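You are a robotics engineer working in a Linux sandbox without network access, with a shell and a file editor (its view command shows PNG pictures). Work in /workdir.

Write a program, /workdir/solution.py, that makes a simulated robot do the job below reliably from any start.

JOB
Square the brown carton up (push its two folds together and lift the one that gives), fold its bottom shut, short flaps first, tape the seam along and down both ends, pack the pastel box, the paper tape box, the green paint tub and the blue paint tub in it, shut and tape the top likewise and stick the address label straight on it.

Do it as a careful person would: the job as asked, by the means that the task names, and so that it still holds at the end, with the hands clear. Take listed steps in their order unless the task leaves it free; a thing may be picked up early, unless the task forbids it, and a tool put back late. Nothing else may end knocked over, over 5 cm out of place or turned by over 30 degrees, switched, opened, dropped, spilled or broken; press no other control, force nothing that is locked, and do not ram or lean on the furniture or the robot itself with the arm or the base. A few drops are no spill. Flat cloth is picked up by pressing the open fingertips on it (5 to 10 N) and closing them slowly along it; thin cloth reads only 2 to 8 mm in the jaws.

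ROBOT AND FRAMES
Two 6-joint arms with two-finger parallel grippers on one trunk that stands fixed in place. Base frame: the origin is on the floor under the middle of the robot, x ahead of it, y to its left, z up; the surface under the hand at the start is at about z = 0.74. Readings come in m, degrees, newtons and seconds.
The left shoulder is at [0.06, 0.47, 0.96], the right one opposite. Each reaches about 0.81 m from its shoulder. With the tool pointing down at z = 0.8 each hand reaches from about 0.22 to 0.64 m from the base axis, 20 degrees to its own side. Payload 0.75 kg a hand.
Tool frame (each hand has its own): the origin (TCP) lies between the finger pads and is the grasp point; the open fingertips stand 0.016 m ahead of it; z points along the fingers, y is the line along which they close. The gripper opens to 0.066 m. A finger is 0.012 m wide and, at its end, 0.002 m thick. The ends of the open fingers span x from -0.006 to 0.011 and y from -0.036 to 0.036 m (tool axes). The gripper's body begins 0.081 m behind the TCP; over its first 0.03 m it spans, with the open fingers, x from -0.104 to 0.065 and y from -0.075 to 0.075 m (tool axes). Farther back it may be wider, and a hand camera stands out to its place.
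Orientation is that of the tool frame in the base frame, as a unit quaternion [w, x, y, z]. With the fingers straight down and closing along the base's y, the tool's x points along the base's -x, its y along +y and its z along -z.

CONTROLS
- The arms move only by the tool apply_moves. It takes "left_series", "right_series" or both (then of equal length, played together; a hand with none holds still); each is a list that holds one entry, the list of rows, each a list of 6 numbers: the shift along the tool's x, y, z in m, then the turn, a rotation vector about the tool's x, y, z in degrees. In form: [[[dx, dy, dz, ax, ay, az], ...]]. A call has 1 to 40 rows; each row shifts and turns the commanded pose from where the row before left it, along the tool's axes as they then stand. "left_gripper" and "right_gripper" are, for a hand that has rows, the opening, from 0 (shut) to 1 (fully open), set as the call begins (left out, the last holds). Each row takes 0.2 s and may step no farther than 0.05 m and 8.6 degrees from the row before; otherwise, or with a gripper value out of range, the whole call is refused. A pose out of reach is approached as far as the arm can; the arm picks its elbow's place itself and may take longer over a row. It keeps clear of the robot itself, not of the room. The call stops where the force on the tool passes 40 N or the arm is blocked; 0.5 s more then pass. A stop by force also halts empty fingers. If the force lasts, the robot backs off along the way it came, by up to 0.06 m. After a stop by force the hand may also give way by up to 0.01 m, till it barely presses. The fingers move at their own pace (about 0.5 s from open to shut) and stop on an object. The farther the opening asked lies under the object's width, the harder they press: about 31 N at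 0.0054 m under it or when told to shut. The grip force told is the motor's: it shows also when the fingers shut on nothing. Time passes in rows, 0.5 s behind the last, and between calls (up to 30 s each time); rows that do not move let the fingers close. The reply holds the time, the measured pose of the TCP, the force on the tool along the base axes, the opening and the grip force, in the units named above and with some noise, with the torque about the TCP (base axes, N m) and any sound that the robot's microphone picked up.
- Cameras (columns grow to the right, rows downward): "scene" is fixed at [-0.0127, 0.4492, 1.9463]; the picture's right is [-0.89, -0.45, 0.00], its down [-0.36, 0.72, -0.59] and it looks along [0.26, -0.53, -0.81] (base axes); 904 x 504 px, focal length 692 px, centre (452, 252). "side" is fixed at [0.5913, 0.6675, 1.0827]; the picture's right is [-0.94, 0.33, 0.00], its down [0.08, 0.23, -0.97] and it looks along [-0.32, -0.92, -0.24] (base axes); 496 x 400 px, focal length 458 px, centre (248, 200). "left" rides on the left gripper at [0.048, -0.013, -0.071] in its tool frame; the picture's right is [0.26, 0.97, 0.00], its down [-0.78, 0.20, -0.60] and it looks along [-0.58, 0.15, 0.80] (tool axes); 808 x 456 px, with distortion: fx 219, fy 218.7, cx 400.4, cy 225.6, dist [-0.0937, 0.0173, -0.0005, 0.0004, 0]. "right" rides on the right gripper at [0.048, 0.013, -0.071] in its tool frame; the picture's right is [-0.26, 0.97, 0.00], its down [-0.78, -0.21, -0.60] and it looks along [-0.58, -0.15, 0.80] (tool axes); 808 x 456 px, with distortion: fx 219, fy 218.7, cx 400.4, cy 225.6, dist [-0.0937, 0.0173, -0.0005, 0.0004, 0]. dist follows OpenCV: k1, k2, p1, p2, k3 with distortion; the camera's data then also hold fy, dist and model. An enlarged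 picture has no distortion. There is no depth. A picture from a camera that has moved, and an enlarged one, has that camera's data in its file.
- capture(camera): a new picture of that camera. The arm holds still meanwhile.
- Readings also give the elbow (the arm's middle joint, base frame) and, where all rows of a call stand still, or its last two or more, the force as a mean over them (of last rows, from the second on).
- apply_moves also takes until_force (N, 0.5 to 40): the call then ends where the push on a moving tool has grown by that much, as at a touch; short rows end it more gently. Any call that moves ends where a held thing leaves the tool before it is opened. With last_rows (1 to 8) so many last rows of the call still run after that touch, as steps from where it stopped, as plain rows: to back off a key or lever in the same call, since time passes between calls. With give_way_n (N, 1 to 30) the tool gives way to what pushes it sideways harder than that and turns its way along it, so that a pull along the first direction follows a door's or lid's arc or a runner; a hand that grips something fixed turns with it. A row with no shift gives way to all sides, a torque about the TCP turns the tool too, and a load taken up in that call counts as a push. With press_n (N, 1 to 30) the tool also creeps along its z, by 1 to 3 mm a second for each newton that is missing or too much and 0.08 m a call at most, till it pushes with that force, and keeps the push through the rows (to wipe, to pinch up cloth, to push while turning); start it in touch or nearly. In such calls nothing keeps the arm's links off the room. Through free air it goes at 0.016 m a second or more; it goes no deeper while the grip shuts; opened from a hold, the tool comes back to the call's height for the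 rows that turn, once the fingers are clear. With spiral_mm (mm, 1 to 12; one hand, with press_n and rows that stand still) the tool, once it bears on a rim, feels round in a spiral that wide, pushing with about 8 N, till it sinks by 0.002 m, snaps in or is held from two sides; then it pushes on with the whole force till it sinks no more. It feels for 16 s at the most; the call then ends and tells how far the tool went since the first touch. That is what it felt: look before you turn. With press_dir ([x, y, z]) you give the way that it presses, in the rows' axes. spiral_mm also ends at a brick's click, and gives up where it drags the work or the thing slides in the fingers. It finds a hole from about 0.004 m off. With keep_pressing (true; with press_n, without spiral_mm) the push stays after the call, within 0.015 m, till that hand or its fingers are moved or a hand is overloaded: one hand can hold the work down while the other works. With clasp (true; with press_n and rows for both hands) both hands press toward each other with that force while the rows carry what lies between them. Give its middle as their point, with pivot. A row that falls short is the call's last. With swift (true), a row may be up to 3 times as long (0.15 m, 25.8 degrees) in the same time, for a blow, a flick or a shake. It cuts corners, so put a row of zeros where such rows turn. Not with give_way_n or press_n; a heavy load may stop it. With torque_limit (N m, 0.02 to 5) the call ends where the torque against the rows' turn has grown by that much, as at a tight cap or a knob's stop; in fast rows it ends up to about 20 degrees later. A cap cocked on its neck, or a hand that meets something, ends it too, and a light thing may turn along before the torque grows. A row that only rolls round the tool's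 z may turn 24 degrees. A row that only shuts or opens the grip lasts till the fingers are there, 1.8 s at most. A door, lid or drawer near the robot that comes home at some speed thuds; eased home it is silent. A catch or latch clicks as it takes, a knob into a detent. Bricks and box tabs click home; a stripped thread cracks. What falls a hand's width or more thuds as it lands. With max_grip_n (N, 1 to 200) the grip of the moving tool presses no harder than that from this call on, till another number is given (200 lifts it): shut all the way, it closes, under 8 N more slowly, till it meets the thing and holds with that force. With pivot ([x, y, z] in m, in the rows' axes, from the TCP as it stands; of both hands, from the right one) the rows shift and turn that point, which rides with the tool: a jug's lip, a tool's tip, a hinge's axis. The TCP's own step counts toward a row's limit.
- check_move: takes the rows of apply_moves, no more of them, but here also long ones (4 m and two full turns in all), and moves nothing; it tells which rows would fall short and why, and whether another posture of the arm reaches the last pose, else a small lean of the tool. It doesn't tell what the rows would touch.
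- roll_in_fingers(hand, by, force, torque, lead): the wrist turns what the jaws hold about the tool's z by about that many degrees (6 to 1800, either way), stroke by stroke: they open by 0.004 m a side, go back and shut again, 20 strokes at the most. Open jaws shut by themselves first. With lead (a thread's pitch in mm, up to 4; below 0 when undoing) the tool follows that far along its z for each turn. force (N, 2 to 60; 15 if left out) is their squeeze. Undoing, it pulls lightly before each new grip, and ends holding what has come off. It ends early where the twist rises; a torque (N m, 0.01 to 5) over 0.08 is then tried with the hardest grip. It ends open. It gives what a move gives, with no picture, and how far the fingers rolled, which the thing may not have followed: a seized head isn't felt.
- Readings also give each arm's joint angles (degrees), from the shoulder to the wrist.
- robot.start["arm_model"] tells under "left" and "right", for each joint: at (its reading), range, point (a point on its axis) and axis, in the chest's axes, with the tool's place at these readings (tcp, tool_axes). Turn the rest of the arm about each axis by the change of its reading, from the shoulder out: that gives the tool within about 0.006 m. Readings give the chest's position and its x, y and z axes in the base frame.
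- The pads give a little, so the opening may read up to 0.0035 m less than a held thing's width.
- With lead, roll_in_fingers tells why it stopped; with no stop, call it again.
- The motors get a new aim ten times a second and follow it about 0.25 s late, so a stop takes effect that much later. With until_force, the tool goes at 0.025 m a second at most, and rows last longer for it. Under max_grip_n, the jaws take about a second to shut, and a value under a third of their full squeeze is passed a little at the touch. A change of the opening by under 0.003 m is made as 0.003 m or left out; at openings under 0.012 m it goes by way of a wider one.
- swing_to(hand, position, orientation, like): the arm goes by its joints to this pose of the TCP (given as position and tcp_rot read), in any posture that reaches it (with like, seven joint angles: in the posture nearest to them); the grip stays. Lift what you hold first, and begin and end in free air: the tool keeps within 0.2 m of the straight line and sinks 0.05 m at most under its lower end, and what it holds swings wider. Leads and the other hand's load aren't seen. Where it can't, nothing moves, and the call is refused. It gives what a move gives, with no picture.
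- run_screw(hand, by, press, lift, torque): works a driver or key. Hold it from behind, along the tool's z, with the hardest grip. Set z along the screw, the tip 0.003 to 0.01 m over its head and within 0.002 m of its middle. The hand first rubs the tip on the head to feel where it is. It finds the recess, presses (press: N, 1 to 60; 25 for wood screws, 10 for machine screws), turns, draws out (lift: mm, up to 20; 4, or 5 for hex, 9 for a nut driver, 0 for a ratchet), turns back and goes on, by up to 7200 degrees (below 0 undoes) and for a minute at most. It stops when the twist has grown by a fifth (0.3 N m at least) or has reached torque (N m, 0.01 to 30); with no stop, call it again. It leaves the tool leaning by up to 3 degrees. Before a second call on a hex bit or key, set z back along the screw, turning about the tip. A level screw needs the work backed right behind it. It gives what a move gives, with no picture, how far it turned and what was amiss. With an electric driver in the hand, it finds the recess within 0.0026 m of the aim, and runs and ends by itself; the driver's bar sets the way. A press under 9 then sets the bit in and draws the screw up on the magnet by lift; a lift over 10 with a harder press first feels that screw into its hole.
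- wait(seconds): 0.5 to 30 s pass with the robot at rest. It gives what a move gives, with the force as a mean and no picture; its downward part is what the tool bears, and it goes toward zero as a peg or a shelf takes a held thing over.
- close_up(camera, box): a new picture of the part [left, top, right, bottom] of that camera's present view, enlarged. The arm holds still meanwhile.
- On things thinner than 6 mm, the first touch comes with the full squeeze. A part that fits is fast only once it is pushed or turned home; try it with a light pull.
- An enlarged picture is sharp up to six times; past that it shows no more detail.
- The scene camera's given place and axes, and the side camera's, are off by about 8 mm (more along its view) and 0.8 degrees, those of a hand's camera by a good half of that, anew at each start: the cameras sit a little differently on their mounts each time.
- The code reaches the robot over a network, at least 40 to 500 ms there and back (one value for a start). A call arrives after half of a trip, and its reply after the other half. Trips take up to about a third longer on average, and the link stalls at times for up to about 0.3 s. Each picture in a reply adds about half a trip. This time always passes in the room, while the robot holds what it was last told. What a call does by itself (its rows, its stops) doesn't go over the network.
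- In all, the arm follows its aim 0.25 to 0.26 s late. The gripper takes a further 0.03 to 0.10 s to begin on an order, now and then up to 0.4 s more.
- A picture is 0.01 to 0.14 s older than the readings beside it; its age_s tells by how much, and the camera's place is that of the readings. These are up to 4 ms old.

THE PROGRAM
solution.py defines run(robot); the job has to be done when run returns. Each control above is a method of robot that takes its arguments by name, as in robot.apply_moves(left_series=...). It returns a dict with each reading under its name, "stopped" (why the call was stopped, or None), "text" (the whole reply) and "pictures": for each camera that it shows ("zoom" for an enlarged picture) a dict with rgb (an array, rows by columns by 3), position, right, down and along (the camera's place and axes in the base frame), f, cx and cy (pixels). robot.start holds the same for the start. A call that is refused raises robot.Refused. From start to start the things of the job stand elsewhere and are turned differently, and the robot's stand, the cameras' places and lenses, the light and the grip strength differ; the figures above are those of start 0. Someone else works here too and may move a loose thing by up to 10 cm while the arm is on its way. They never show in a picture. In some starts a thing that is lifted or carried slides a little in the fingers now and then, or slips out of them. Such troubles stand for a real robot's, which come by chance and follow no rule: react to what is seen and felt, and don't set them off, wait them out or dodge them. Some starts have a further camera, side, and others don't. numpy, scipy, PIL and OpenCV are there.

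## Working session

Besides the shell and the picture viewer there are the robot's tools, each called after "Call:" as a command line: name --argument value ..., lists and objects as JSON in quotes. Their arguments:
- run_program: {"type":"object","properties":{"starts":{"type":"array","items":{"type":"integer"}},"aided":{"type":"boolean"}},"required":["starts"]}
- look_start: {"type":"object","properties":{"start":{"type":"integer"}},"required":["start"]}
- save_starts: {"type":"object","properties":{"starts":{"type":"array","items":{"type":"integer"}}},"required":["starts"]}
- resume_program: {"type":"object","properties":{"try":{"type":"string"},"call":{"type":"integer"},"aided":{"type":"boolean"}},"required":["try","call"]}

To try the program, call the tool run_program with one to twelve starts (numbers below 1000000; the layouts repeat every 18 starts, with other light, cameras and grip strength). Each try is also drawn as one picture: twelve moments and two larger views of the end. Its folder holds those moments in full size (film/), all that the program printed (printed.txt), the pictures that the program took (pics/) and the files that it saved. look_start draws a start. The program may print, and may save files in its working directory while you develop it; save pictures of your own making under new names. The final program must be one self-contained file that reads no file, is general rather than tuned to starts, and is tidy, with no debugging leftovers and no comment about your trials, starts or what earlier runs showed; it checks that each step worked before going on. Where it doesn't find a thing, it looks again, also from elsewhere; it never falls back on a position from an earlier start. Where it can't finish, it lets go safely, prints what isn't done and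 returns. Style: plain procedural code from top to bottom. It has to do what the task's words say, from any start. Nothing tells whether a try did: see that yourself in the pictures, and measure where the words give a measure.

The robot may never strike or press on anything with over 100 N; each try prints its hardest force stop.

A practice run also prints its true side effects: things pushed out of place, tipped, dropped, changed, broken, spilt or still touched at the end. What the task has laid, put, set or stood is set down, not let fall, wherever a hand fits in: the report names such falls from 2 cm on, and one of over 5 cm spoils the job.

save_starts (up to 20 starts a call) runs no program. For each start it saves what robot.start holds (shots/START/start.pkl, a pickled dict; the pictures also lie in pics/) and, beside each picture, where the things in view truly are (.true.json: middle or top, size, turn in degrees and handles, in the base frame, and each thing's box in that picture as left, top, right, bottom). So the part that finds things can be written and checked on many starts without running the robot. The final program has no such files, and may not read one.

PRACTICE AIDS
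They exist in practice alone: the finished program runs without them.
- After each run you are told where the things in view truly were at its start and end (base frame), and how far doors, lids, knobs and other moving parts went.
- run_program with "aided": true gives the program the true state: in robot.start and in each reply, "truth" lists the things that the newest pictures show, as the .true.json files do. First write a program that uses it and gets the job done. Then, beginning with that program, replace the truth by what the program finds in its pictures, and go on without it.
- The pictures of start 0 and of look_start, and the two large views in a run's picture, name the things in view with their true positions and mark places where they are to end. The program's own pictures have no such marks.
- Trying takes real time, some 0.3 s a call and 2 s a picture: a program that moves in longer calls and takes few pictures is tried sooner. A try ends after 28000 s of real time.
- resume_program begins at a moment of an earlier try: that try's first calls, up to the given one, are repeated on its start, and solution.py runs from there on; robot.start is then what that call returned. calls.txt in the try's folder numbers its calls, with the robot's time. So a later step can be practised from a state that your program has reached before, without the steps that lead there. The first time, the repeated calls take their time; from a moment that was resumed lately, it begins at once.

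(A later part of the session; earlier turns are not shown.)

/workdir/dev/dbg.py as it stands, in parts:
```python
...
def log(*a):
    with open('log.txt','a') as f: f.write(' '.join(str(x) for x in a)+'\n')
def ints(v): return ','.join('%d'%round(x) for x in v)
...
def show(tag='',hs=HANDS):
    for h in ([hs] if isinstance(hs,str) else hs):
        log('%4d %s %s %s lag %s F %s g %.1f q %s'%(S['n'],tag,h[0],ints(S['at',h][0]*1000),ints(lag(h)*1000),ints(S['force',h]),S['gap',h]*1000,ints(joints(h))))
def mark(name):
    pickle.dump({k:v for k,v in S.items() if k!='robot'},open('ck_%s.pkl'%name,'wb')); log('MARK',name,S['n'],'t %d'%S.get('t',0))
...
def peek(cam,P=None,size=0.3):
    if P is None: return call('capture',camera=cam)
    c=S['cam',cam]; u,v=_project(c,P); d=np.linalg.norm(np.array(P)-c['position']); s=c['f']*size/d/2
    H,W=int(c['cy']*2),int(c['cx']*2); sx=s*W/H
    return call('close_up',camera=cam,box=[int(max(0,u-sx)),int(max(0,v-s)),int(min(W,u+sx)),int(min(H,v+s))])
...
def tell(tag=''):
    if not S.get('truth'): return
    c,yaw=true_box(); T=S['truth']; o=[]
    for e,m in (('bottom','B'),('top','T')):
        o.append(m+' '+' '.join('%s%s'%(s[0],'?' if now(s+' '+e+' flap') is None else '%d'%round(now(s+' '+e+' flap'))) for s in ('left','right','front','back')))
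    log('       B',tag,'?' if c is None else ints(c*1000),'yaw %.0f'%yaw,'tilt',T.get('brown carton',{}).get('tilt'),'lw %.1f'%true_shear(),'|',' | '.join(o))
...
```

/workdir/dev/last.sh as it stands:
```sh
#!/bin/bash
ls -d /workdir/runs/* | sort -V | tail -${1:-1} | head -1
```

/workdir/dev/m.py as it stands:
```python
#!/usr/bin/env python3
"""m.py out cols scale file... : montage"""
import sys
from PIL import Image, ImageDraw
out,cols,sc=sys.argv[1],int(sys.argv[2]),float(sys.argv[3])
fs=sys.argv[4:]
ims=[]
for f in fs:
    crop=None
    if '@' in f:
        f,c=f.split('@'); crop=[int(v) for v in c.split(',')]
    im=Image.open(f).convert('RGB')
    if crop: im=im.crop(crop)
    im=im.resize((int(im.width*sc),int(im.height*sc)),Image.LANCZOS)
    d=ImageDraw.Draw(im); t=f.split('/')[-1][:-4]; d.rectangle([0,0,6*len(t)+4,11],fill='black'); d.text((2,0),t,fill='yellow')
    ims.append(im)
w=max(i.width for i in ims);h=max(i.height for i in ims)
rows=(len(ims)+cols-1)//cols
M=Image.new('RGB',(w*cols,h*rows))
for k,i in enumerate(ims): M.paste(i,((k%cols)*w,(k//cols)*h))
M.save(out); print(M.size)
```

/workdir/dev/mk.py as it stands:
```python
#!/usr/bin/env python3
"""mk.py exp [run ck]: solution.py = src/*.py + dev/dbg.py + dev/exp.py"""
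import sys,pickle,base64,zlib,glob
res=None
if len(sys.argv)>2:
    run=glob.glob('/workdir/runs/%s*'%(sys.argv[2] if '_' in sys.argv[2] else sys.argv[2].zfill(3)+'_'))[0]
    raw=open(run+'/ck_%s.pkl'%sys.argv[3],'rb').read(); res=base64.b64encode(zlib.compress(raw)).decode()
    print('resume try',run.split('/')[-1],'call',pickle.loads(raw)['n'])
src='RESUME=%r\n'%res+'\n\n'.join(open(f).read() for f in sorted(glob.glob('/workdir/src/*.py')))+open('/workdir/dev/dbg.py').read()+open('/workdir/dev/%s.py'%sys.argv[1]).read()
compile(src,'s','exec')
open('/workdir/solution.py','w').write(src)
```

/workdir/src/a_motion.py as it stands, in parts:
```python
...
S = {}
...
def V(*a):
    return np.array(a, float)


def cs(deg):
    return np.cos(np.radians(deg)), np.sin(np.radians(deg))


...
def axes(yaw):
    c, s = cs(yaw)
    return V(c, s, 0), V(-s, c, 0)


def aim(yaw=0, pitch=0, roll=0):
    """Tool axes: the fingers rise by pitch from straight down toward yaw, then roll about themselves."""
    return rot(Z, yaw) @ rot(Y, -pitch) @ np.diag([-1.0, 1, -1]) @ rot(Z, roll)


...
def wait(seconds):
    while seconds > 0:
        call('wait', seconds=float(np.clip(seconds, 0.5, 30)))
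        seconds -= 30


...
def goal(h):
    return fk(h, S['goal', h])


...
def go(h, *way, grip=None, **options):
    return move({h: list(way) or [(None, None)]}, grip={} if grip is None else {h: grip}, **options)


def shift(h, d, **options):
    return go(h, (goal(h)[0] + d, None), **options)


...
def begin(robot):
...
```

Call:
resume_program --try "050_start7" --call 178 --aided true

```text
start 7: the program ran to its end; ended at 568 s after 58 calls; force stops 1, the hardest at 40 N; side effects: kit carton back bottom is still touched; kit gun is still touched; kit paint blue is still touched; kit pastels is still touched; picture: runs/054_start7/film.png
truly, at the start (base frame, m): brown carton middle [0.351, -0.136, 0.742], turned -66.0 degrees; pastel box middle [0.305, 0.077, 0.75], turned -4.0 degrees; brown carton inside top [0.311, -0.154, 0.813], turned -66.0 degrees; paper tape box middle [0.4, 0.196, 0.755], turned -26.0 degrees; green paint tub middle [0.51, -0.047, 0.76], turned -75.0 degrees; blue paint tub middle [0.429, 0.042, 0.76], turned 22.0 degrees; address label middle [0.535, 0.093, 0.815], turned -66.0 degrees; brown carton back wall middle [0.407, -0.264, 0.751], turned to 178.0 degrees (shut 90.0, open 0.0); brown carton back top flap middle [0.486, -0.23, 0.751], turned to 0.0 degrees (shut 90.0, open 0.0); brown carton back bottom flap middle [0.328, -0.299, 0.751], turned to 0.0 degrees (shut 90.0, open 0.0); brown carton front top flap middle [0.431, -0.102, 0.742], turned to 0.0 degrees (shut 90.0, open 0.0); brown carton left wall middle [0.339, -0.108, 0.748], turned to 2.0 degrees (shut 90.0, open 0.0); brown carton front bottom flap middle [0.272, -0.17, 0.742], turned to 0.0 degrees (shut 90.0, open 0.0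); brown carton left top flap middle [0.415, -0.076, 0.748], turned to 0.0 degrees (shut 90.0, open 0.0); blue tape gun middle [0.437, -0.494, 0.769], turned 4.0 degrees; brown carton left bottom flap middle [0.264, -0.141, 0.748], turned to 0.0 degrees (shut 90.0, open 0.0)
truly, at the end (base frame, m): brown carton middle [0.303, -0.175, 0.861], turned -18.0 degrees; pastel box middle [0.065, 0.208, 0.843], turned -91.0 degrees; brown carton inside top [0.325, -0.106, 0.906], turned -18.0 degrees; paper tape box middle [0.4, 0.196, 0.755], turned -26.0 degrees; green paint tub middle [0.51, -0.047, 0.76], turned -75.0 degrees; blue paint tub middle [0.067, 0.115, 0.853], turned -19.0 degrees; address label middle [0.535, 0.093, 0.815], turned -66.0 degrees; brown carton back bottom flap middle [0.343, -0.074, 0.912], turned to 90.5 degrees (shut 90.0, open 0.0); brown carton back wall middle [0.353, -0.04, 0.861], turned to 92.8 degrees (shut 90.0, open 0.0); blue tape gun middle [0.214, -0.066, 1.044], turned -24.0 degrees; brown carton right bottom flap middle [0.392, -0.126, 0.903], turned to 99.2 degrees (shut 90.0, open 0.0); brown carton left bottom flap middle [0.264, -0.088, 0.901], turned to 101.1 degrees (shut 90.0, open 0.0); brown carton front bottom flap middle [0.314, -0.141, 0.912], turned to 90.7 degrees (shut 90.0, open 0.0); brown carton left wall middle [0.231, -0.076, 0.861], turned to 87.2 degrees (shut 90.0, open 0.0); brown carton right wall middle [0.425, -0.139, 0.861], turned to 87.2 degrees (shut 90.0, open 0.0); brown carton back top flap middle [0.353, -0.04, 0.775], turned to -0.0 degrees (shut 90.0, open 0.0)
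truly, parts that move: brown carton back wall turns from 90 (shut) to 0 (open) degrees: 178 at the start, 45 to 178 on the way, 92.8 at the end; brown carton back top flap turns from 90 (shut) to 0 (open) degrees: 0 at the start, -2 to 2.8 on the way, -0 at the end; brown carton back bottom flap turns from 90 (shut) to 0 (open) degrees: 0 at the start, 0 to 90.6 on the way, 90.5 at the end; brown carton front top flap turns from 90 (shut) to 0 (open) degrees: 0 at the start, -0.5 to 4.6 on the way, 4.3 at the end; brown carton left wall turns from 90 (shut) to 0 (open) degrees: 2 at the start, 2 to 135 on the way, 87.2 at the end; brown carton front bottom flap turns from 90 (shut) to 0 (open) degrees: 0 at the start, -1.3 to 90.7 on the way, 90.7 at the end; brown carton left top flap turns from 90 (shut) to 0 (open) degrees: 0 at the start, 0 to 0 on the way, 0 at the end; brown carton left bottom flap turns from 90 (shut) to 0 (open) degrees: 0 at the start, -0.1 to 166.2 on the way, 101.1 at the end
```

```bash
cd /workdir; R=$(dev/last.sh); cat $R/log.txt; cat > dev/z.sh <<'E'
#!/bin/bash
# z.sh n cols [pattern] : montage of the last n pictures of the last run, cells 400 px wide
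R=$(/workdir/dev/last.sh); python3 - "$1" "$2" $(ls $R/pics/*${3:-zoom}*.png | grep -v /000_) <<'P'
import sys
from PIL import Image, ImageDraw
n,cols=int(sys.argv[1]),int(sys.argv[2]); fs=sys.argv[3:][-n:]; W,H=400,290
M=Image.new('RGB',(W*cols,H*((len(fs)+cols-1)//cols)))
for k,f in enumerate(fs):
    im=Image.open(f).convert('RGB'); im.thumbnail((W,H),Image.LANCZOS); d=ImageDraw.Draw(im); d.rectangle([0,0,60,11],fill='black'); d.text((2,0),f.split('/')[-1][:-4],fill='yellow'); M.paste(im,(k%cols*W,k//cols*H))
M.save('/workdir/pics/a.png')
P
E
chmod +x dev/z.sh; dev/z.sh 12 4
```

```text
       B off 330,-106,861 yaw -18 tilt 90 lw 87.2 | B l101 r99 f51 b49 | T l0 r? f? b?
       B over 330,-106,861 yaw -18 tilt 90 lw 87.2 | B l101 r99 f51 b49 | T l0 r? f? b?
 184 down l 270,-88,943 lag 0,-2,11 F 0,-4,7 g 65.7 q 80,38,66,-41,62,78
       B  329,-107,861 yaw -18 tilt 90 lw 87.2 | B l101 r99 f75 b74 | T l0 r? f? b?
 185 push 14 l 270,-85,935 lag 0,1,3 F 2,2,12 g 65.4 q 80,38,66,-41,61,78
       B  329,-105,862 yaw -18 tilt 90 lw 87.2 | B l101 r99 f86 b85 | T l0 r? f? b?
 186 push 18 l 270,-85,932 lag 0,2,0 F 2,0,14 g 65.0 q 80,38,66,-40,61,78
       B  329,-105,861 yaw -18 tilt 90 lw 87.2 | B l101 r99 f91 b91 | T l0 r? f? b?
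 189 to 130 -45 110 r 552,-171,1044 lag 0,0,-2 F 13,5,0 g 21.7 q 18,37,48,42,84,-47
       gun in tool 44,-15,41 tilt 91 [0.818, 1.15]
MARK a 193 t 485
 194 to 108 -45 110 r 535,-168,1045 lag 3,-4,-1 F 0,-1,-6 g 21.7 q 19,32,56,42,80,-50
 195 to 102 -45 110 r 530,-168,1045 lag 5,-6,-1 F 19,5,1 g 21.7 q 19,31,59,42,79,-50
 196 >> apply_moves  heard: rip
 196 to 95 -45 110 r 526,-168,1045 lag 6,-8,-1 F -3,-3,-10 g 21.7 q 19,30,61,42,78,-51
       gun in tool 44,-17,40 tilt 91 [0.818, 1.149]
       B  330,-104,861 yaw -18 tilt 90 lw 87.2 | B l101 r99 f91 b91 | T l0 r? f? b?
 197 >> apply_moves  heard: rip
 197 to 95 -25 110 r 526,-168,1064 lag 6,-8,-1 F 6,-2,-4 g 21.7 q 19,30,56,42,82,-48
 198 to 97 -5 110 r 527,-167,1085 lag 6,-6,-1 F 6,0,-4 g 22.0 q 19,31,50,42,85,-44
 199 >> apply_moves  heard: rip
 199 to 88 24 95 r 465,-142,1133 lag 0,0,-2 F -10,-5,-14 g 21.7 q 28,15,66,31,74,-44
 201 to 88 12 92 r 455,-140,1126 lag 0,0,0 F -4,-4,-8 g 21.7 q 30,11,72,29,69,-45
 203 >> apply_moves  heard: rip, rip
 203 to 60 12 86 r 408,-125,1129 lag -1,-1,0 F 3,3,2 g 21.7 q 37,3,82,22,61,-41
 204 >> apply_moves  heard: rip
 204 to 40 12 82 r 375,-116,1130 lag -1,-2,0 F 0,-2,-2 g 21.7 q 43,-2,88,16,56,-36
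       B  330,-104,861 yaw -18 tilt 90 lw 87.2 | B l101 r99 f91 b91 | T l0 r? f? b?
       gun in tool 45,-17,40 tilt 91 [0.911, 1.235]
MARK b 206 t 507
       B holder off 329,-104,861 yaw -18 tilt 90 lw 87.2 | B l101 r99 f91 b91 | T l0 r? f? b?
 215 side l 347,-44,932 lag -1,1,0 F 3,-3,7 g 66.1 q 48,35,77,55,54,-89
       B  329,-104,861 yaw -18 tilt 90 lw 87.2 | B l101 r99 f91 b90 | T l? r? f? b3
 216 >> apply_moves  heard: rip, rip
 216 to 0 12 76 r 317,-96,1130 lag 0,-2,0 F 1,1,-1 g 21.7 q 55,-8,95,1,50,-22
 217 >> apply_moves  heard: rip, rip, rip
 217 to -50 12 66 r 236,-71,1123 lag -1,-2,-2 F 0,1,2 g 21.7 q 76,-10,100,-27,52,4
 218 >> apply_moves  heard: rip, rip, rip
 218 to -95 12 50 r 144,-41,1100 lag 1,-3,-3 F 3,-9,-6 g 21.7 q 98,-3,101,-54,64,28
       gun in tool 47,-18,41 tilt 90 [0.908, 1.222]
       B  329,-105,861 yaw -18 tilt 90 lw 87.2 | B l101 r99 f91 b90 | T l? r? f? b2
MARK c 219 t 541
 220 >> apply_moves  heard: rip
 220 to -115 0 30 r 80,-19,1047 lag 8,-4,1 F 0,1,0 g 21.7 q 112,13,100,-71,79,39
 222 >> apply_moves  heard: rip
 222 to -113 -30 25 r 76,-15,1011 lag 12,-3,10 F -1,1,5 g 22.8 q 113,19,102,-76,81,43
 223 to -113 -70 25 r 76,-13,975 lag 12,-1,13 F -1,5,8 g 27.7 q 113,23,104,-77,80,46
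       B  328,-107,861 yaw -18 tilt 90 lw 87.2 | B l101 r99 f91 b90 | T l? r? f? b0
MARK d 224 t 552
 225 to -113 -70 35 r 98,-21,1010 lag 13,-2,21 F -1,-2,12 g 28.1 q 109,13,107,-73,72,46
 226 to -113 -70 42 r 117,-27,1030 lag 14,-2,24 F -1,-2,12 g 28.5 q 105,7,108,-70,66,43
 227 to -113 -70 48 r 134,-33,1044 lag 14,-2,26 F -3,2,16 g 28.9 q 102,2,109,-66,61,40
 228 to -113 -70 54 r 152,-39,1059 lag 15,-3,31 F -3,-1,17 g 30.0 q 97,-2,110,-61,56,36
 229 to -113 -70 60 r 170,-46,1070 lag 14,-4,34 F -2,-8,15 g 30.8 q 92,-6,111,-55,50,30
       B  328,-107,861 yaw -18 tilt 90 lw 87.2 | B l101 r99 f91 b90 | T l? r? f? b0
 231 >> apply_moves stopped in row 4 (right hand): the arm was blocked; the commanded pose is now the measured one
 234 to -150 -60 50 r 159,-36,1060 lag 0,0,0 F -1,2,-2 g 27.0 q 94,-3,110,-56,52,26
MARK e 236 t 567
```

View /workdir/pics/a.png

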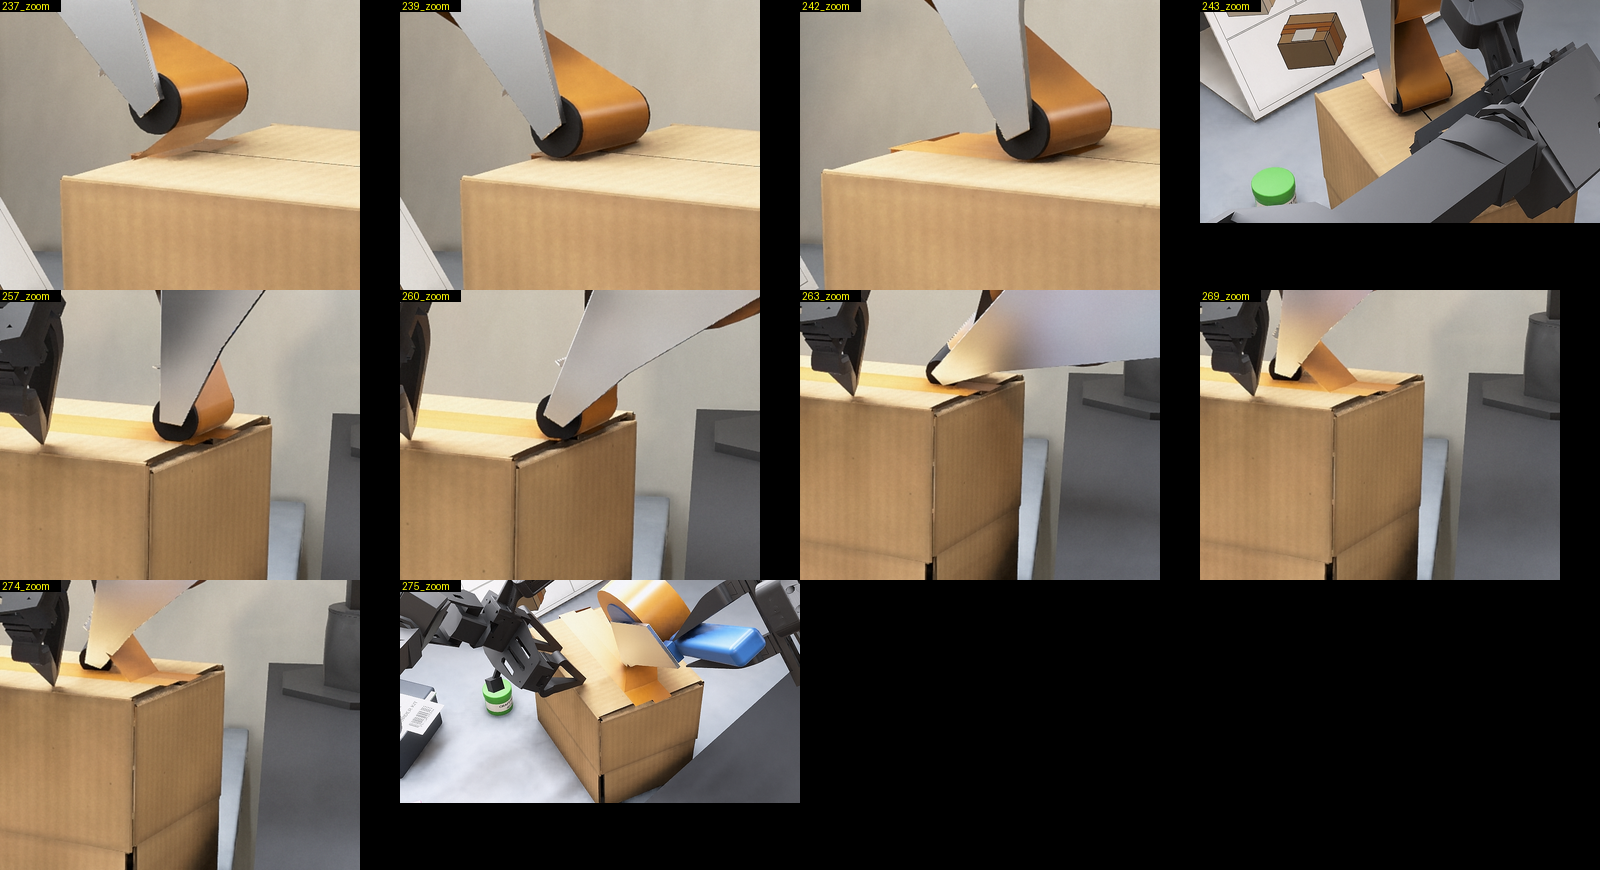

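```bash
cd /workdir
cat > dev/f3.py <<'E'
ROLLER=V(0.1415,-0.051,0.0); GRIP=V(-0.060,-0.015,-0.006)
def gun_R(dyaw,beta):
    d=axes(dyaw)[0]; c,s=cs(beta); x=-d*c-Z*s; y=-d*s+Z*c; return np.c_[x,y,np.cross(x,y)]
def tool_for(roller,G,gam=50): return roller+G@(GRIP-ROLLER), G@aim(0,gam,180)
def inhand():
    p,Rt=S['at','right']; t=S['truth'].get('blue tape gun')
    if t: log('       gun in tool',ints(Rt.T@(V(*t['centre'])-p)*1000),'tilt',t['tilt'],t['foot_top_z'])
def run(robot):
    begin(robot); wait(0.5)
    c,yaw=V(.329,-.105,.861),-18; u,v=axes(yaw); top=c+0.0523*Z
    def at(pu,pz,be,pv=0): return tool_for(top+pu*u+pv*v+pz*Z,gun_R(yaw+180,be))
    def to(*W,**k):
        S['heard']=[]; go('right',*[at(*w) for w in W],step=0.005,turn=2,**k); show('to %d %d %d'%(W[-1][0]*1000,W[-1][1]*1000,W[-1][2]),'right')
    pk=lambda:peek('side',top-0.11*u-0.03*Z,0.16)
    S['push','right']=0*Z
    to((-0.12,0.013,46),(-0.135,0.010,42)); pk(); inhand()
    to((-0.135,-0.015,38)); pk()
    for pu in (-0.124,-0.118,-0.112,-0.106):
        to((pu,-0.015,38))
    pk(); inhand()
    mark('a')
    to((pu,-0.04,38)); to((pu,-0.075,38)); pk(); tell(); inhand()
    mark('b')
    for be in (44,50,56,62,68):
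        to((pu,-0.075,be)); pk()
        if 'snap' in S['heard']: break
    tell(); inhand()
    to((-0.15,-0.06,be)); pk(); peek('scene',c,0.3)
    mark('c')
E
python3 dev/mk.py f3 54 c
```

```text
resume try 054_start7 call 219
```

Call:
resume_program --try "054_start7" --call 219 --aided true

```text
start 7: the program ran to its end; ended at 575 s after 26 calls; force stops 0; side effects: kit carton back bottom is still touched; kit gun is still touched; kit paint blue is still touched; kit pastels is still touched; picture: runs/055_start7/film.png
truly, at the start (base frame, m): brown carton middle [0.351, -0.136, 0.742], turned -66.0 degrees; pastel box middle [0.305, 0.077, 0.75], turned -4.0 degrees; brown carton inside top [0.311, -0.154, 0.813], turned -66.0 degrees; paper tape box middle [0.4, 0.196, 0.755], turned -26.0 degrees; green paint tub middle [0.51, -0.047, 0.76], turned -75.0 degrees; blue paint tub middle [0.429, 0.042, 0.76], turned 22.0 degrees; address label middle [0.535, 0.093, 0.815], turned -66.0 degrees; brown carton back wall middle [0.407, -0.264, 0.751], turned to 178.0 degrees (shut 90.0, open 0.0); brown carton back top flap middle [0.486, -0.23, 0.751], turned to 0.0 degrees (shut 90.0, open 0.0); brown carton back bottom flap middle [0.328, -0.299, 0.751], turned to 0.0 degrees (shut 90.0, open 0.0); brown carton front top flap middle [0.431, -0.102, 0.742], turned to 0.0 degrees (shut 90.0, open 0.0); brown carton left wall middle [0.339, -0.108, 0.748], turned to 2.0 degrees (shut 90.0, open 0.0); brown carton front bottom flap middle [0.272, -0.17, 0.742], turned to 0.0 degrees (shut 90.0, open 0.0); brown carton left top flap middle [0.415, -0.076, 0.748], turned to 0.0 degrees (shut 90.0, open 0.0); blue tape gun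 middle [0.437, -0.494, 0.769], turned 4.0 degrees; brown carton left bottom flap middle [0.264, -0.141, 0.748], turned to 0.0 degrees (shut 90.0, open 0.0)
truly, at the end (base frame, m): brown carton middle [0.346, -0.189, 0.861], turned -11.0 degrees; pastel box middle [0.066, 0.208, 0.843], turned -91.0 degrees; brown carton inside top [0.359, -0.119, 0.906], turned -11.0 degrees; paper tape box middle [0.4, 0.196, 0.755], turned -26.0 degrees; green paint tub middle [0.51, -0.047, 0.76], turned -75.0 degrees; blue paint tub middle [0.067, 0.115, 0.853], turned -19.0 degrees; address label middle [0.535, 0.093, 0.815], turned -66.0 degrees; brown carton back bottom flap middle [0.372, -0.084, 0.912], turned to 90.5 degrees (shut 90.0, open 0.0); brown carton back wall middle [0.379, -0.049, 0.861], turned to 92.8 degrees (shut 90.0, open 0.0); brown carton left bottom flap middle [0.296, -0.108, 0.901], turned to 101.0 degrees (shut 90.0, open 0.0); blue tape gun middle [0.179, -0.062, 0.999], turned -17.0 degrees; brown carton front bottom flap middle [0.352, -0.154, 0.912], turned to 90.6 degrees (shut 90.0, open 0.0); brown carton right bottom flap middle [0.428, -0.13, 0.903], turned to 99.1 degrees (shut 90.0, open 0.0); brown carton left wall middle [0.262, -0.1, 0.861], turned to 87.2 degrees (shut 90.0, open 0.0); brown carton back top flap middle [0.379, -0.049, 0.775], turned to -0.1 degrees (shut 90.0, open 0.0); brown carton right wall middle [0.462, -0.138, 0.861], turned to 87.2 degrees (shut 90.0, open 0.0)
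truly, parts that move: brown carton back wall turns from 90 (shut) to 0 (open) degrees: 178 at the start, 92.8 to 178 on the way, 92.8 at the end; brown carton back top flap turns from 90 (shut) to 0 (open) degrees: 0 at the start, -0.1 to 2.8 on the way, -0.1 at the end; brown carton back bottom flap turns from 90 (shut) to 0 (open) degrees: 0 at the start, 0 to 90.6 on the way, 90.5 at the end; brown carton front top flap turns from 90 (shut) to 0 (open) degrees: 0 at the start, 0 to 0 on the way, 0 at the end; brown carton left wall turns from 90 (shut) to 0 (open) degrees: 2 at the start, 2 to 87.2 on the way, 87.2 at the end; brown carton front bottom flap turns from 90 (shut) to 0 (open) degrees: 0 at the start, 0 to 90.6 on the way, 90.6 at the end; brown carton left top flap turns from 90 (shut) to 0 (open) degrees: 0 at the start, 0 to 0 on the way, 0 at the end; brown carton left bottom flap turns from 90 (shut) to 0 (open) degrees: 0 at the start, 0 to 101.1 on the way, 101 at the end
```

```bash
cd /workdir; R=$(dev/last.sh); cat $R/log.txt; dev/z.sh 11 4
```

```text
 221 to -135 10 42 r 82,-21,1081 lag -1,-2,-4 F -2,5,-2 g 21.7 q 109,6,96,-60,74,36
       gun in tool 48,-17,42 tilt 90 [0.901, 1.202]
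 223 to -135 -15 38 r 71,-17,1047 lag -1,-2,-4 F -2,4,-4 g 21.7 q 111,10,99,-64,74,42
 225 to -124 -15 38 r 83,-22,1047 lag 0,-3,-3 F -1,4,-4 g 21.7 q 110,9,101,-65,73,42
 226 to -118 -15 38 r 89,-24,1049 lag 0,-3,-2 F -4,8,-1 g 21.7 q 109,8,102,-65,72,42
 227 to -112 -15 38 r 92,-24,1047 lag -3,-2,-4 F -3,3,-4 g 21.7 q 108,8,103,-65,72,42
 228 to -106 -15 38 r 97,-26,1048 lag -4,-2,-3 F -4,3,-4 g 21.7 q 108,7,104,-65,71,42
       gun in tool 48,-16,42 tilt 91 [0.871, 1.169]
MARK a 229 t 555
 230 to -106 -40 38 r 97,-26,1022 lag -3,-2,-4 F -6,6,-4 g 21.7 q 108,9,106,-66,69,46
 231 to -106 -75 38 r 97,-28,987 lag -3,-3,-4 F 1,-5,-8 g 21.7 q 108,12,110,-69,67,53
       B  332,-108,861 yaw -17 tilt 90 lw 87.2 | B l101 r99 f91 b90 | T l? r? f? b1
       gun in tool 48,-16,42 tilt 91 [0.81, 1.107]
MARK b 232 t 560
 233 to -106 -75 44 r 113,-31,1003 lag -3,-2,-1 F -3,-1,-6 g 21.7 q 104,7,111,-66,62,50
 235 to -106 -75 50 r 127,-35,1015 lag -6,0,-1 F -6,6,-1 g 21.7 q 101,3,112,-61,56,46
 237 to -106 -75 56 r 146,-42,1027 lag -6,-1,1 F -4,-1,-4 g 21.7 q 96,-2,113,-56,50,42
 239 to -106 -75 62 r 164,-47,1036 lag -6,0,3 F -6,-2,-2 g 21.7 q 90,-5,113,-48,46,35
 241 >> apply_moves  heard: snap
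 241 to -106 -75 68 r 186,-53,1044 lag -4,1,5 F -3,-1,-1 g 21.7 q 84,-7,113,-38,41,26
       B  362,-119,861 yaw -11 tilt 90 lw 87.2 | B l101 r99 f91 b90 | T l? r? f? b0
       gun in tool 47,-15,41 tilt 92 [0.825, 1.157]
 243 to -150 -60 68 r 147,-41,1051 lag -1,-1,-2 F -2,8,0 g 21.7 q 91,-5,108,-40,48,31
MARK c 245 t 575
```

View /workdir/pics/a.png

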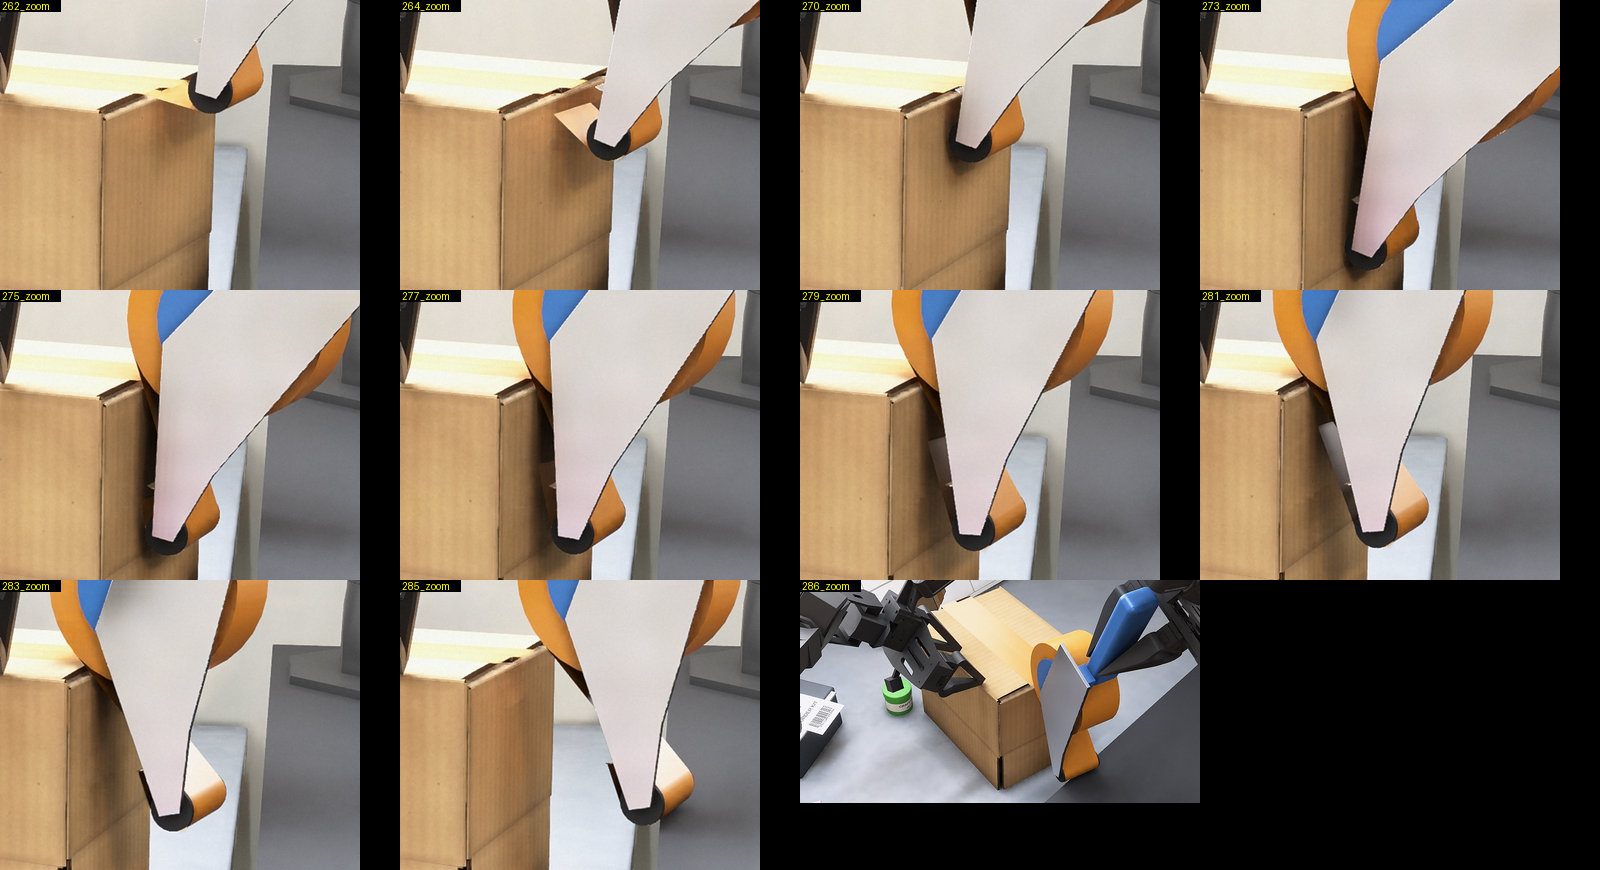

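```bash
cd /workdir; R=$(dev/last.sh); python3 dev/m.py pics/a.png 3 1.0 $R/pics/264_zoom.png $R/pics/281_zoom.png $R/pics/285_zoom.png; cat $R/calls.txt | tail -28 | cut -c1-150
```

```text
(1488, 400)
218 541.0 s apply_moves
219 541.1 s close_up
220 542.1 s wait
221 546.1 s apply_moves
222 546.2 s close_up
223 549.0 s apply_moves
224 549.0 s close_up
225 550.8 s apply_moves
226 552.4 s apply_moves
227 553.9 s apply_moves
228 555.5 s apply_moves
229 555.5 s close_up
230 557.7 s apply_moves
231 560.4 s apply_moves
232 560.5 s close_up
233 562.6 s apply_moves
234 562.7 s close_up
235 564.9 s apply_moves
236 564.9 s close_up
237 567.1 s apply_moves
238 567.2 s close_up
239 569.5 s apply_moves
240 569.5 s close_up
241 571.7 s apply_moves
242 571.8 s close_up
243 575.0 s apply_moves
244 575.0 s close_up
245 575.1 s close_up
```

View /workdir/pics/a.png

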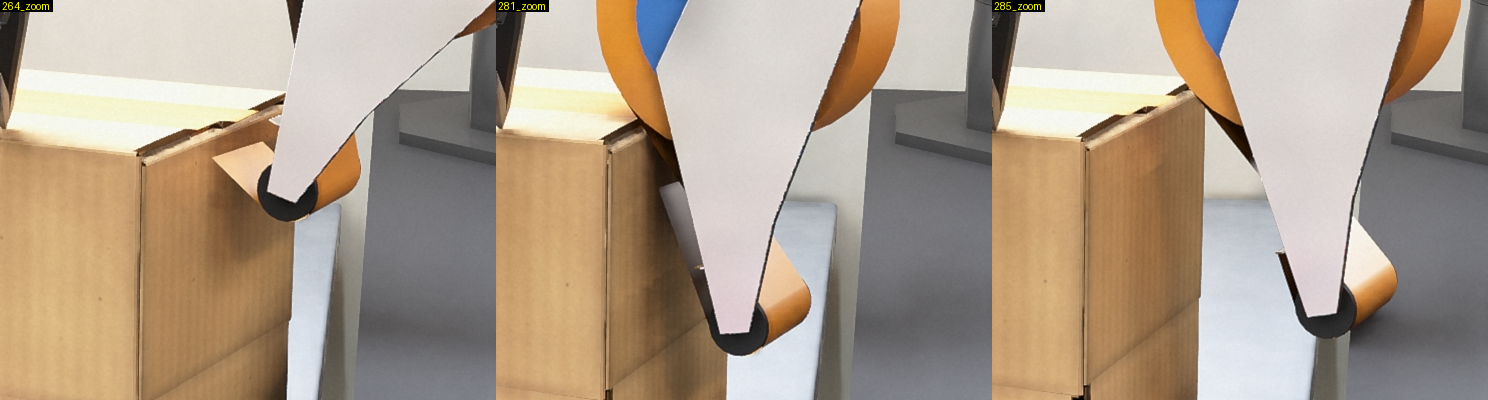

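```bash
cd /workdir
python3 - <<'E'
s=open('dev/f3.py').read()
a=s.index("    S['push','right']=0*Z")
s=s[:a]+"""    S['push','left']=-16*Z; go('left',hold=2)
    to((-0.102,-0.015,36)); to((-0.098,-0.02,36)); pk(); inhand()
    to((-0.098,-0.035,36)); to((-0.098,-0.05,36)); to((-0.098,-0.063,36)); pk(); tell(); inhand()
    mark('a')
    for be in (42,48,53,58,63,68,73):
        to((-0.1,-0.063,be)); pk()
        if 'snap' in S['heard']: break
    tell(); inhand()
    to((-0.15,-0.05,be)); pk(); peek('scene',c,0.3)
    mark('c')
"""
open('dev/f4.py','w').write(s)
E
python3 dev/mk.py f4 55 a
```

```text
resume try 055_start7 call 229
```

Call:
resume_program --try "055_start7" --call 229 --aided true

```text
start 7: the program ran to its end; ended at 585 s after 26 calls; force stops 0; side effects: kit carton back bottom is still touched; kit gun is still touched; kit paint blue is still touched; kit pastels is still touched; picture: runs/056_start7/film.png
truly, at the start (base frame, m): brown carton middle [0.351, -0.136, 0.742], turned -66.0 degrees; pastel box middle [0.305, 0.077, 0.75], turned -4.0 degrees; brown carton inside top [0.311, -0.154, 0.813], turned -66.0 degrees; paper tape box middle [0.4, 0.196, 0.755], turned -26.0 degrees; green paint tub middle [0.51, -0.047, 0.76], turned -75.0 degrees; blue paint tub middle [0.429, 0.042, 0.76], turned 22.0 degrees; address label middle [0.535, 0.093, 0.815], turned -66.0 degrees; brown carton back wall middle [0.407, -0.264, 0.751], turned to 178.0 degrees (shut 90.0, open 0.0); brown carton back top flap middle [0.486, -0.23, 0.751], turned to 0.0 degrees (shut 90.0, open 0.0); brown carton back bottom flap middle [0.328, -0.299, 0.751], turned to 0.0 degrees (shut 90.0, open 0.0); brown carton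 front top flap middle [0.431, -0.102, 0.742], turned to 0.0 degrees (shut 90.0, open 0.0); brown carton left wall middle [0.339, -0.108, 0.748], turned to 2.0 degrees (shut 90.0, open 0.0); brown carton front bottom flap middle [0.272, -0.17, 0.742], turned to 0.0 degrees (shut 90.0, open 0.0); brown carton left top flap middle [0.415, -0.076, 0.748], turned to 0.0 degrees (shut 90.0, open 0.0); blue tape gun middle [0.437, -0.494, 0.769], turned 4.0 degrees; brown carton left bottom flap middle [0.264, -0.141, 0.748], turned to 0.0 degrees (shut 90.0, open 0.0)
truly, at the end (base frame, m): brown carton middle [0.319, -0.182, 0.861], turned -14.0 degrees; pastel box middle [0.065, 0.208, 0.843], turned -91.0 degrees; brown carton inside top [0.337, -0.112, 0.906], turned -14.0 degrees; paper tape box middle [0.4, 0.196, 0.755], turned -26.0 degrees; green paint tub middle [0.51, -0.047, 0.76], turned -75.0 degrees; blue paint tub middle [0.067, 0.115, 0.853], turned -19.0 degrees; address label middle [0.535, 0.093, 0.815], turned -66.0 degrees; brown carton back bottom flap middle [0.352, -0.079, 0.912], turned to 90.5 degrees (shut 90.0, open 0.0); brown carton back wall middle [0.361, -0.044, 0.861], turned to 92.7 degrees (shut 90.0, open 0.0); blue tape gun middle [0.191, -0.067, 1.008], turned -20.0 degrees; brown carton left bottom flap middle [0.275, -0.098, 0.901], turned to 101.0 degrees (shut 90.0, open 0.0); brown carton right bottom flap middle [0.405, -0.128, 0.903], turned to 99.1 degrees (shut 90.0, open 0.0); brown carton front bottom flap middle [0.328, -0.147, 0.912], turned to 90.6 degrees (shut 90.0, open 0.0); brown carton left wall middle [0.241, -0.088, 0.861], turned to 87.3 degrees (shut 90.0, open 0.0); brown carton right wall middle [0.439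, -0.138, 0.861], turned to 87.3 degrees (shut 90.0, open 0.0); brown carton back top flap middle [0.361, -0.044, 0.775], turned to 0.1 degrees (shut 90.0, open 0.0)
truly, parts that move: brown carton back wall turns from 90 (shut) to 0 (open) degrees: 178 at the start, 92.7 to 178 on the way, 92.7 at the end; brown carton back top flap turns from 90 (shut) to 0 (open) degrees: 0 at the start, 0 to 2.2 on the way, 0.1 at the end; brown carton back bottom flap turns from 90 (shut) to 0 (open) degrees: 0 at the start, 0 to 90.5 on the way, 90.5 at the end; brown carton front top flap turns from 90 (shut) to 0 (open) degrees: 0 at the start, 0 to 0 on the way, 0 at the end; brown carton left wall turns from 90 (shut) to 0 (open) degrees: 2 at the start, 2 to 87.3 on the way, 87.3 at the end; brown carton front bottom flap turns from 90 (shut) to 0 (open) degrees: 0 at the start, 0 to 90.6 on the way, 90.6 at the end; brown carton left top flap turns from 90 (shut) to 0 (open) degrees: 0 at the start, 0 to 0 on the way, 0 at the end; brown carton left bottom flap turns from 90 (shut) to 0 (open) degrees: 0 at the start, 0 to 101.1 on the way, 101 at the end
```

```bash
cd /workdir; R=$(dev/last.sh); cat $R/log.txt; dev/z.sh 12 4
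```

```text
 232 to -102 -15 36 r 94,-26,1041 lag -4,-2,-5 F -5,5,-5 g 22.0 q 108,8,104,-67,71,43
 233 >> apply_moves  heard: rip
 233 to -98 -20 36 r 98,-27,1038 lag -5,-2,-3 F -1,-1,-5 g 22.0 q 108,8,105,-67,71,44
       gun in tool 48,-14,42 tilt 91 [0.86, 1.159]
 235 >> apply_moves  heard: rip
 235 to -98 -35 36 r 97,-28,1023 lag -5,-2,-3 F -2,-2,-6 g 22.0 q 108,9,107,-68,70,47
 236 to -98 -50 36 r 98,-26,1007 lag -5,-1,-4 F -3,2,-7 g 22.0 q 108,11,108,-69,68,49
 237 to -98 -63 36 r 97,-26,994 lag -5,-1,-4 F -5,4,-5 g 22.0 q 108,12,109,-70,68,52
       B  330,-108,861 yaw -17 tilt 90 lw 87.2 | B l101 r? f91 b90 | T l0 r? f? b2
       gun in tool 48,-15,43 tilt 91 [0.816, 1.115]
MARK a 238 t 566
 239 to -100 -63 42 r 112,-30,1011 lag -5,0,-1 F -1,-2,-6 g 22.0 q 105,7,110,-66,63,49
 241 to -100 -63 48 r 126,-37,1023 lag -7,-2,-1 F -5,4,-3 g 22.0 q 101,2,111,-62,58,46
 243 to -100 -63 53 r 138,-39,1035 lag -9,1,2 F -4,-1,-3 g 22.0 q 98,-1,111,-57,54,42
 245 to -100 -63 58 r 153,-44,1044 lag -10,1,4 F -7,1,1 g 22.0 q 94,-4,112,-51,50,38
 247 to -100 -63 63 r 170,-48,1052 lag -9,2,6 F -7,8,6 g 22.0 q 88,-6,111,-44,45,32
 249 to -100 -63 68 r 185,-52,1061 lag -11,3,10 F -8,7,7 g 22.4 q 83,-8,111,-35,42,24
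 251 to -100 -63 73 r 202,-57,1068 lag -11,4,14 F -6,7,10 g 22.4 q 78,-10,110,-24,39,15
       B  340,-113,861 yaw -14 tilt 90 lw 87.3 | B l101 r? f91 b90 | T l0 r? f? b0
       gun in tool 50,-12,39 tilt 91 [0.848, 1.173]
 253 to -150 -50 73 r 165,-47,1064 lag 0,-1,-3 F -1,3,-3 g 22.0 q 86,-7,108,-31,46,23
MARK c 255 t 585
```

View /workdir/pics/a.png

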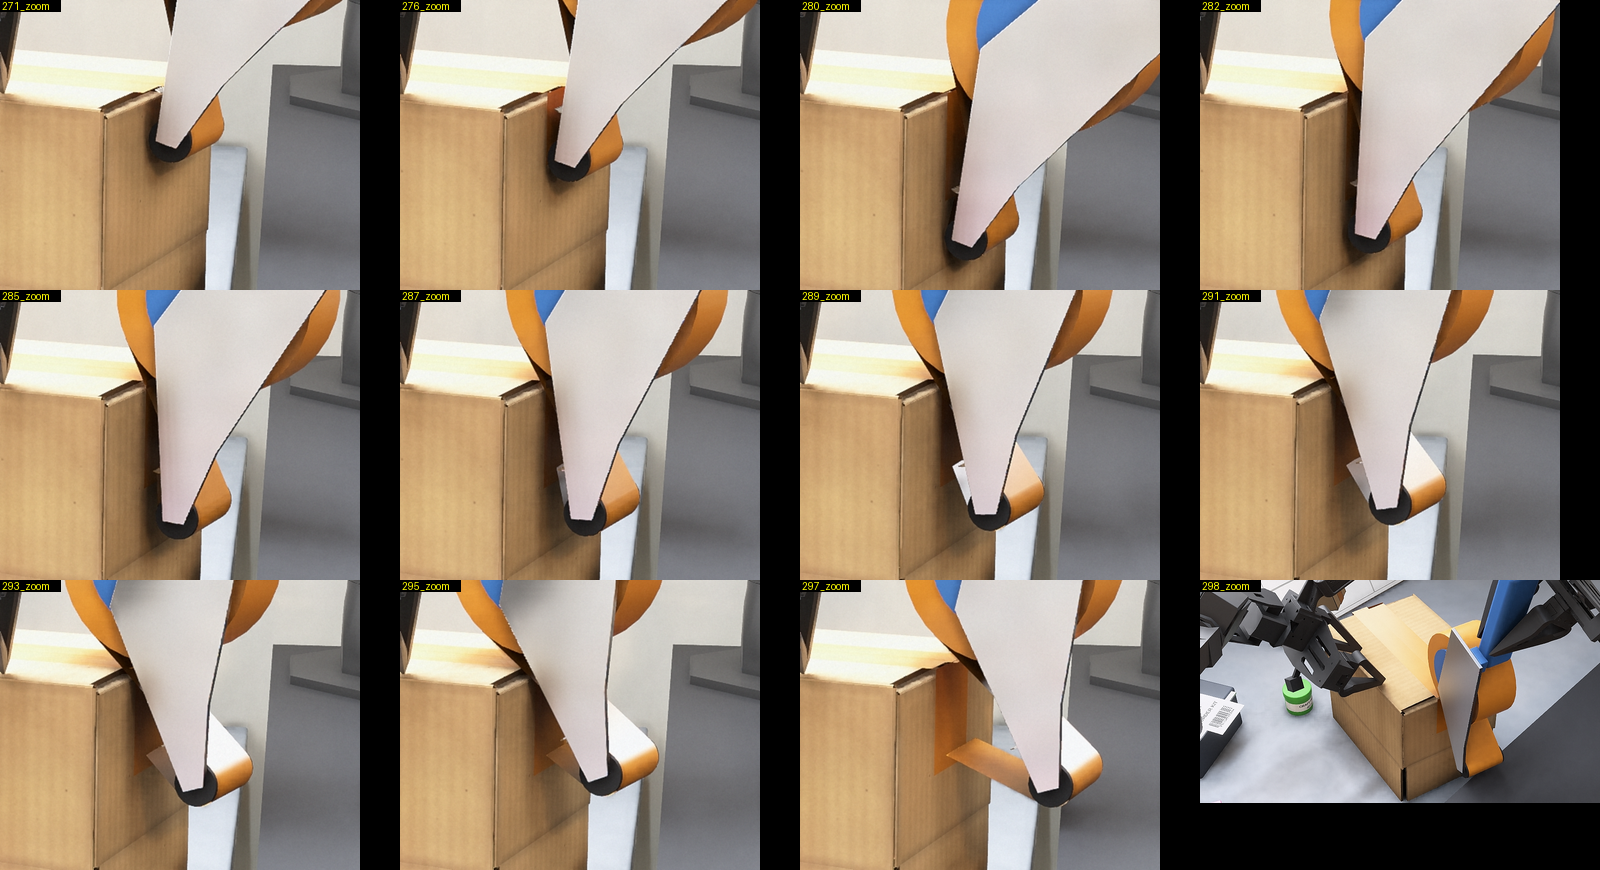

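```bash
cd /workdir
python3 - <<'E'
s=open('dev/f3.py').read()
a=s.index("    S['push','right']=0*Z")
s=s[:a]+"""    for pu in (-0.12,-0.135,-0.145,-0.152,-0.159,-0.166,-0.173,-0.18):
        to((pu,-0.063 if pu>-0.14 else -0.055,36 if pu>-0.13 else 45)); pk()
        if 'snap' in S['heard']: break
    tell(); inhand()
    to((-0.15,0.05,60)); to((-0.1,0.08,70,-0.15)); pk(); peek('scene',top-0.1*u,0.15)
    S['push','left']=0*Z; shift('left',0.05*Z,step=0.01); tell('off'); go('left',(goal('left')[0]+0.15*v+0.05*Z,None)); wait(10); tell(); peek('scene',c,0.25); peek('side',c,0.25)
    mark('c')
"""
open('dev/f4.py','w').write(s)
E
python3 dev/mk.py f4 56 a
```

```text
resume try 056_start7 call 238
```

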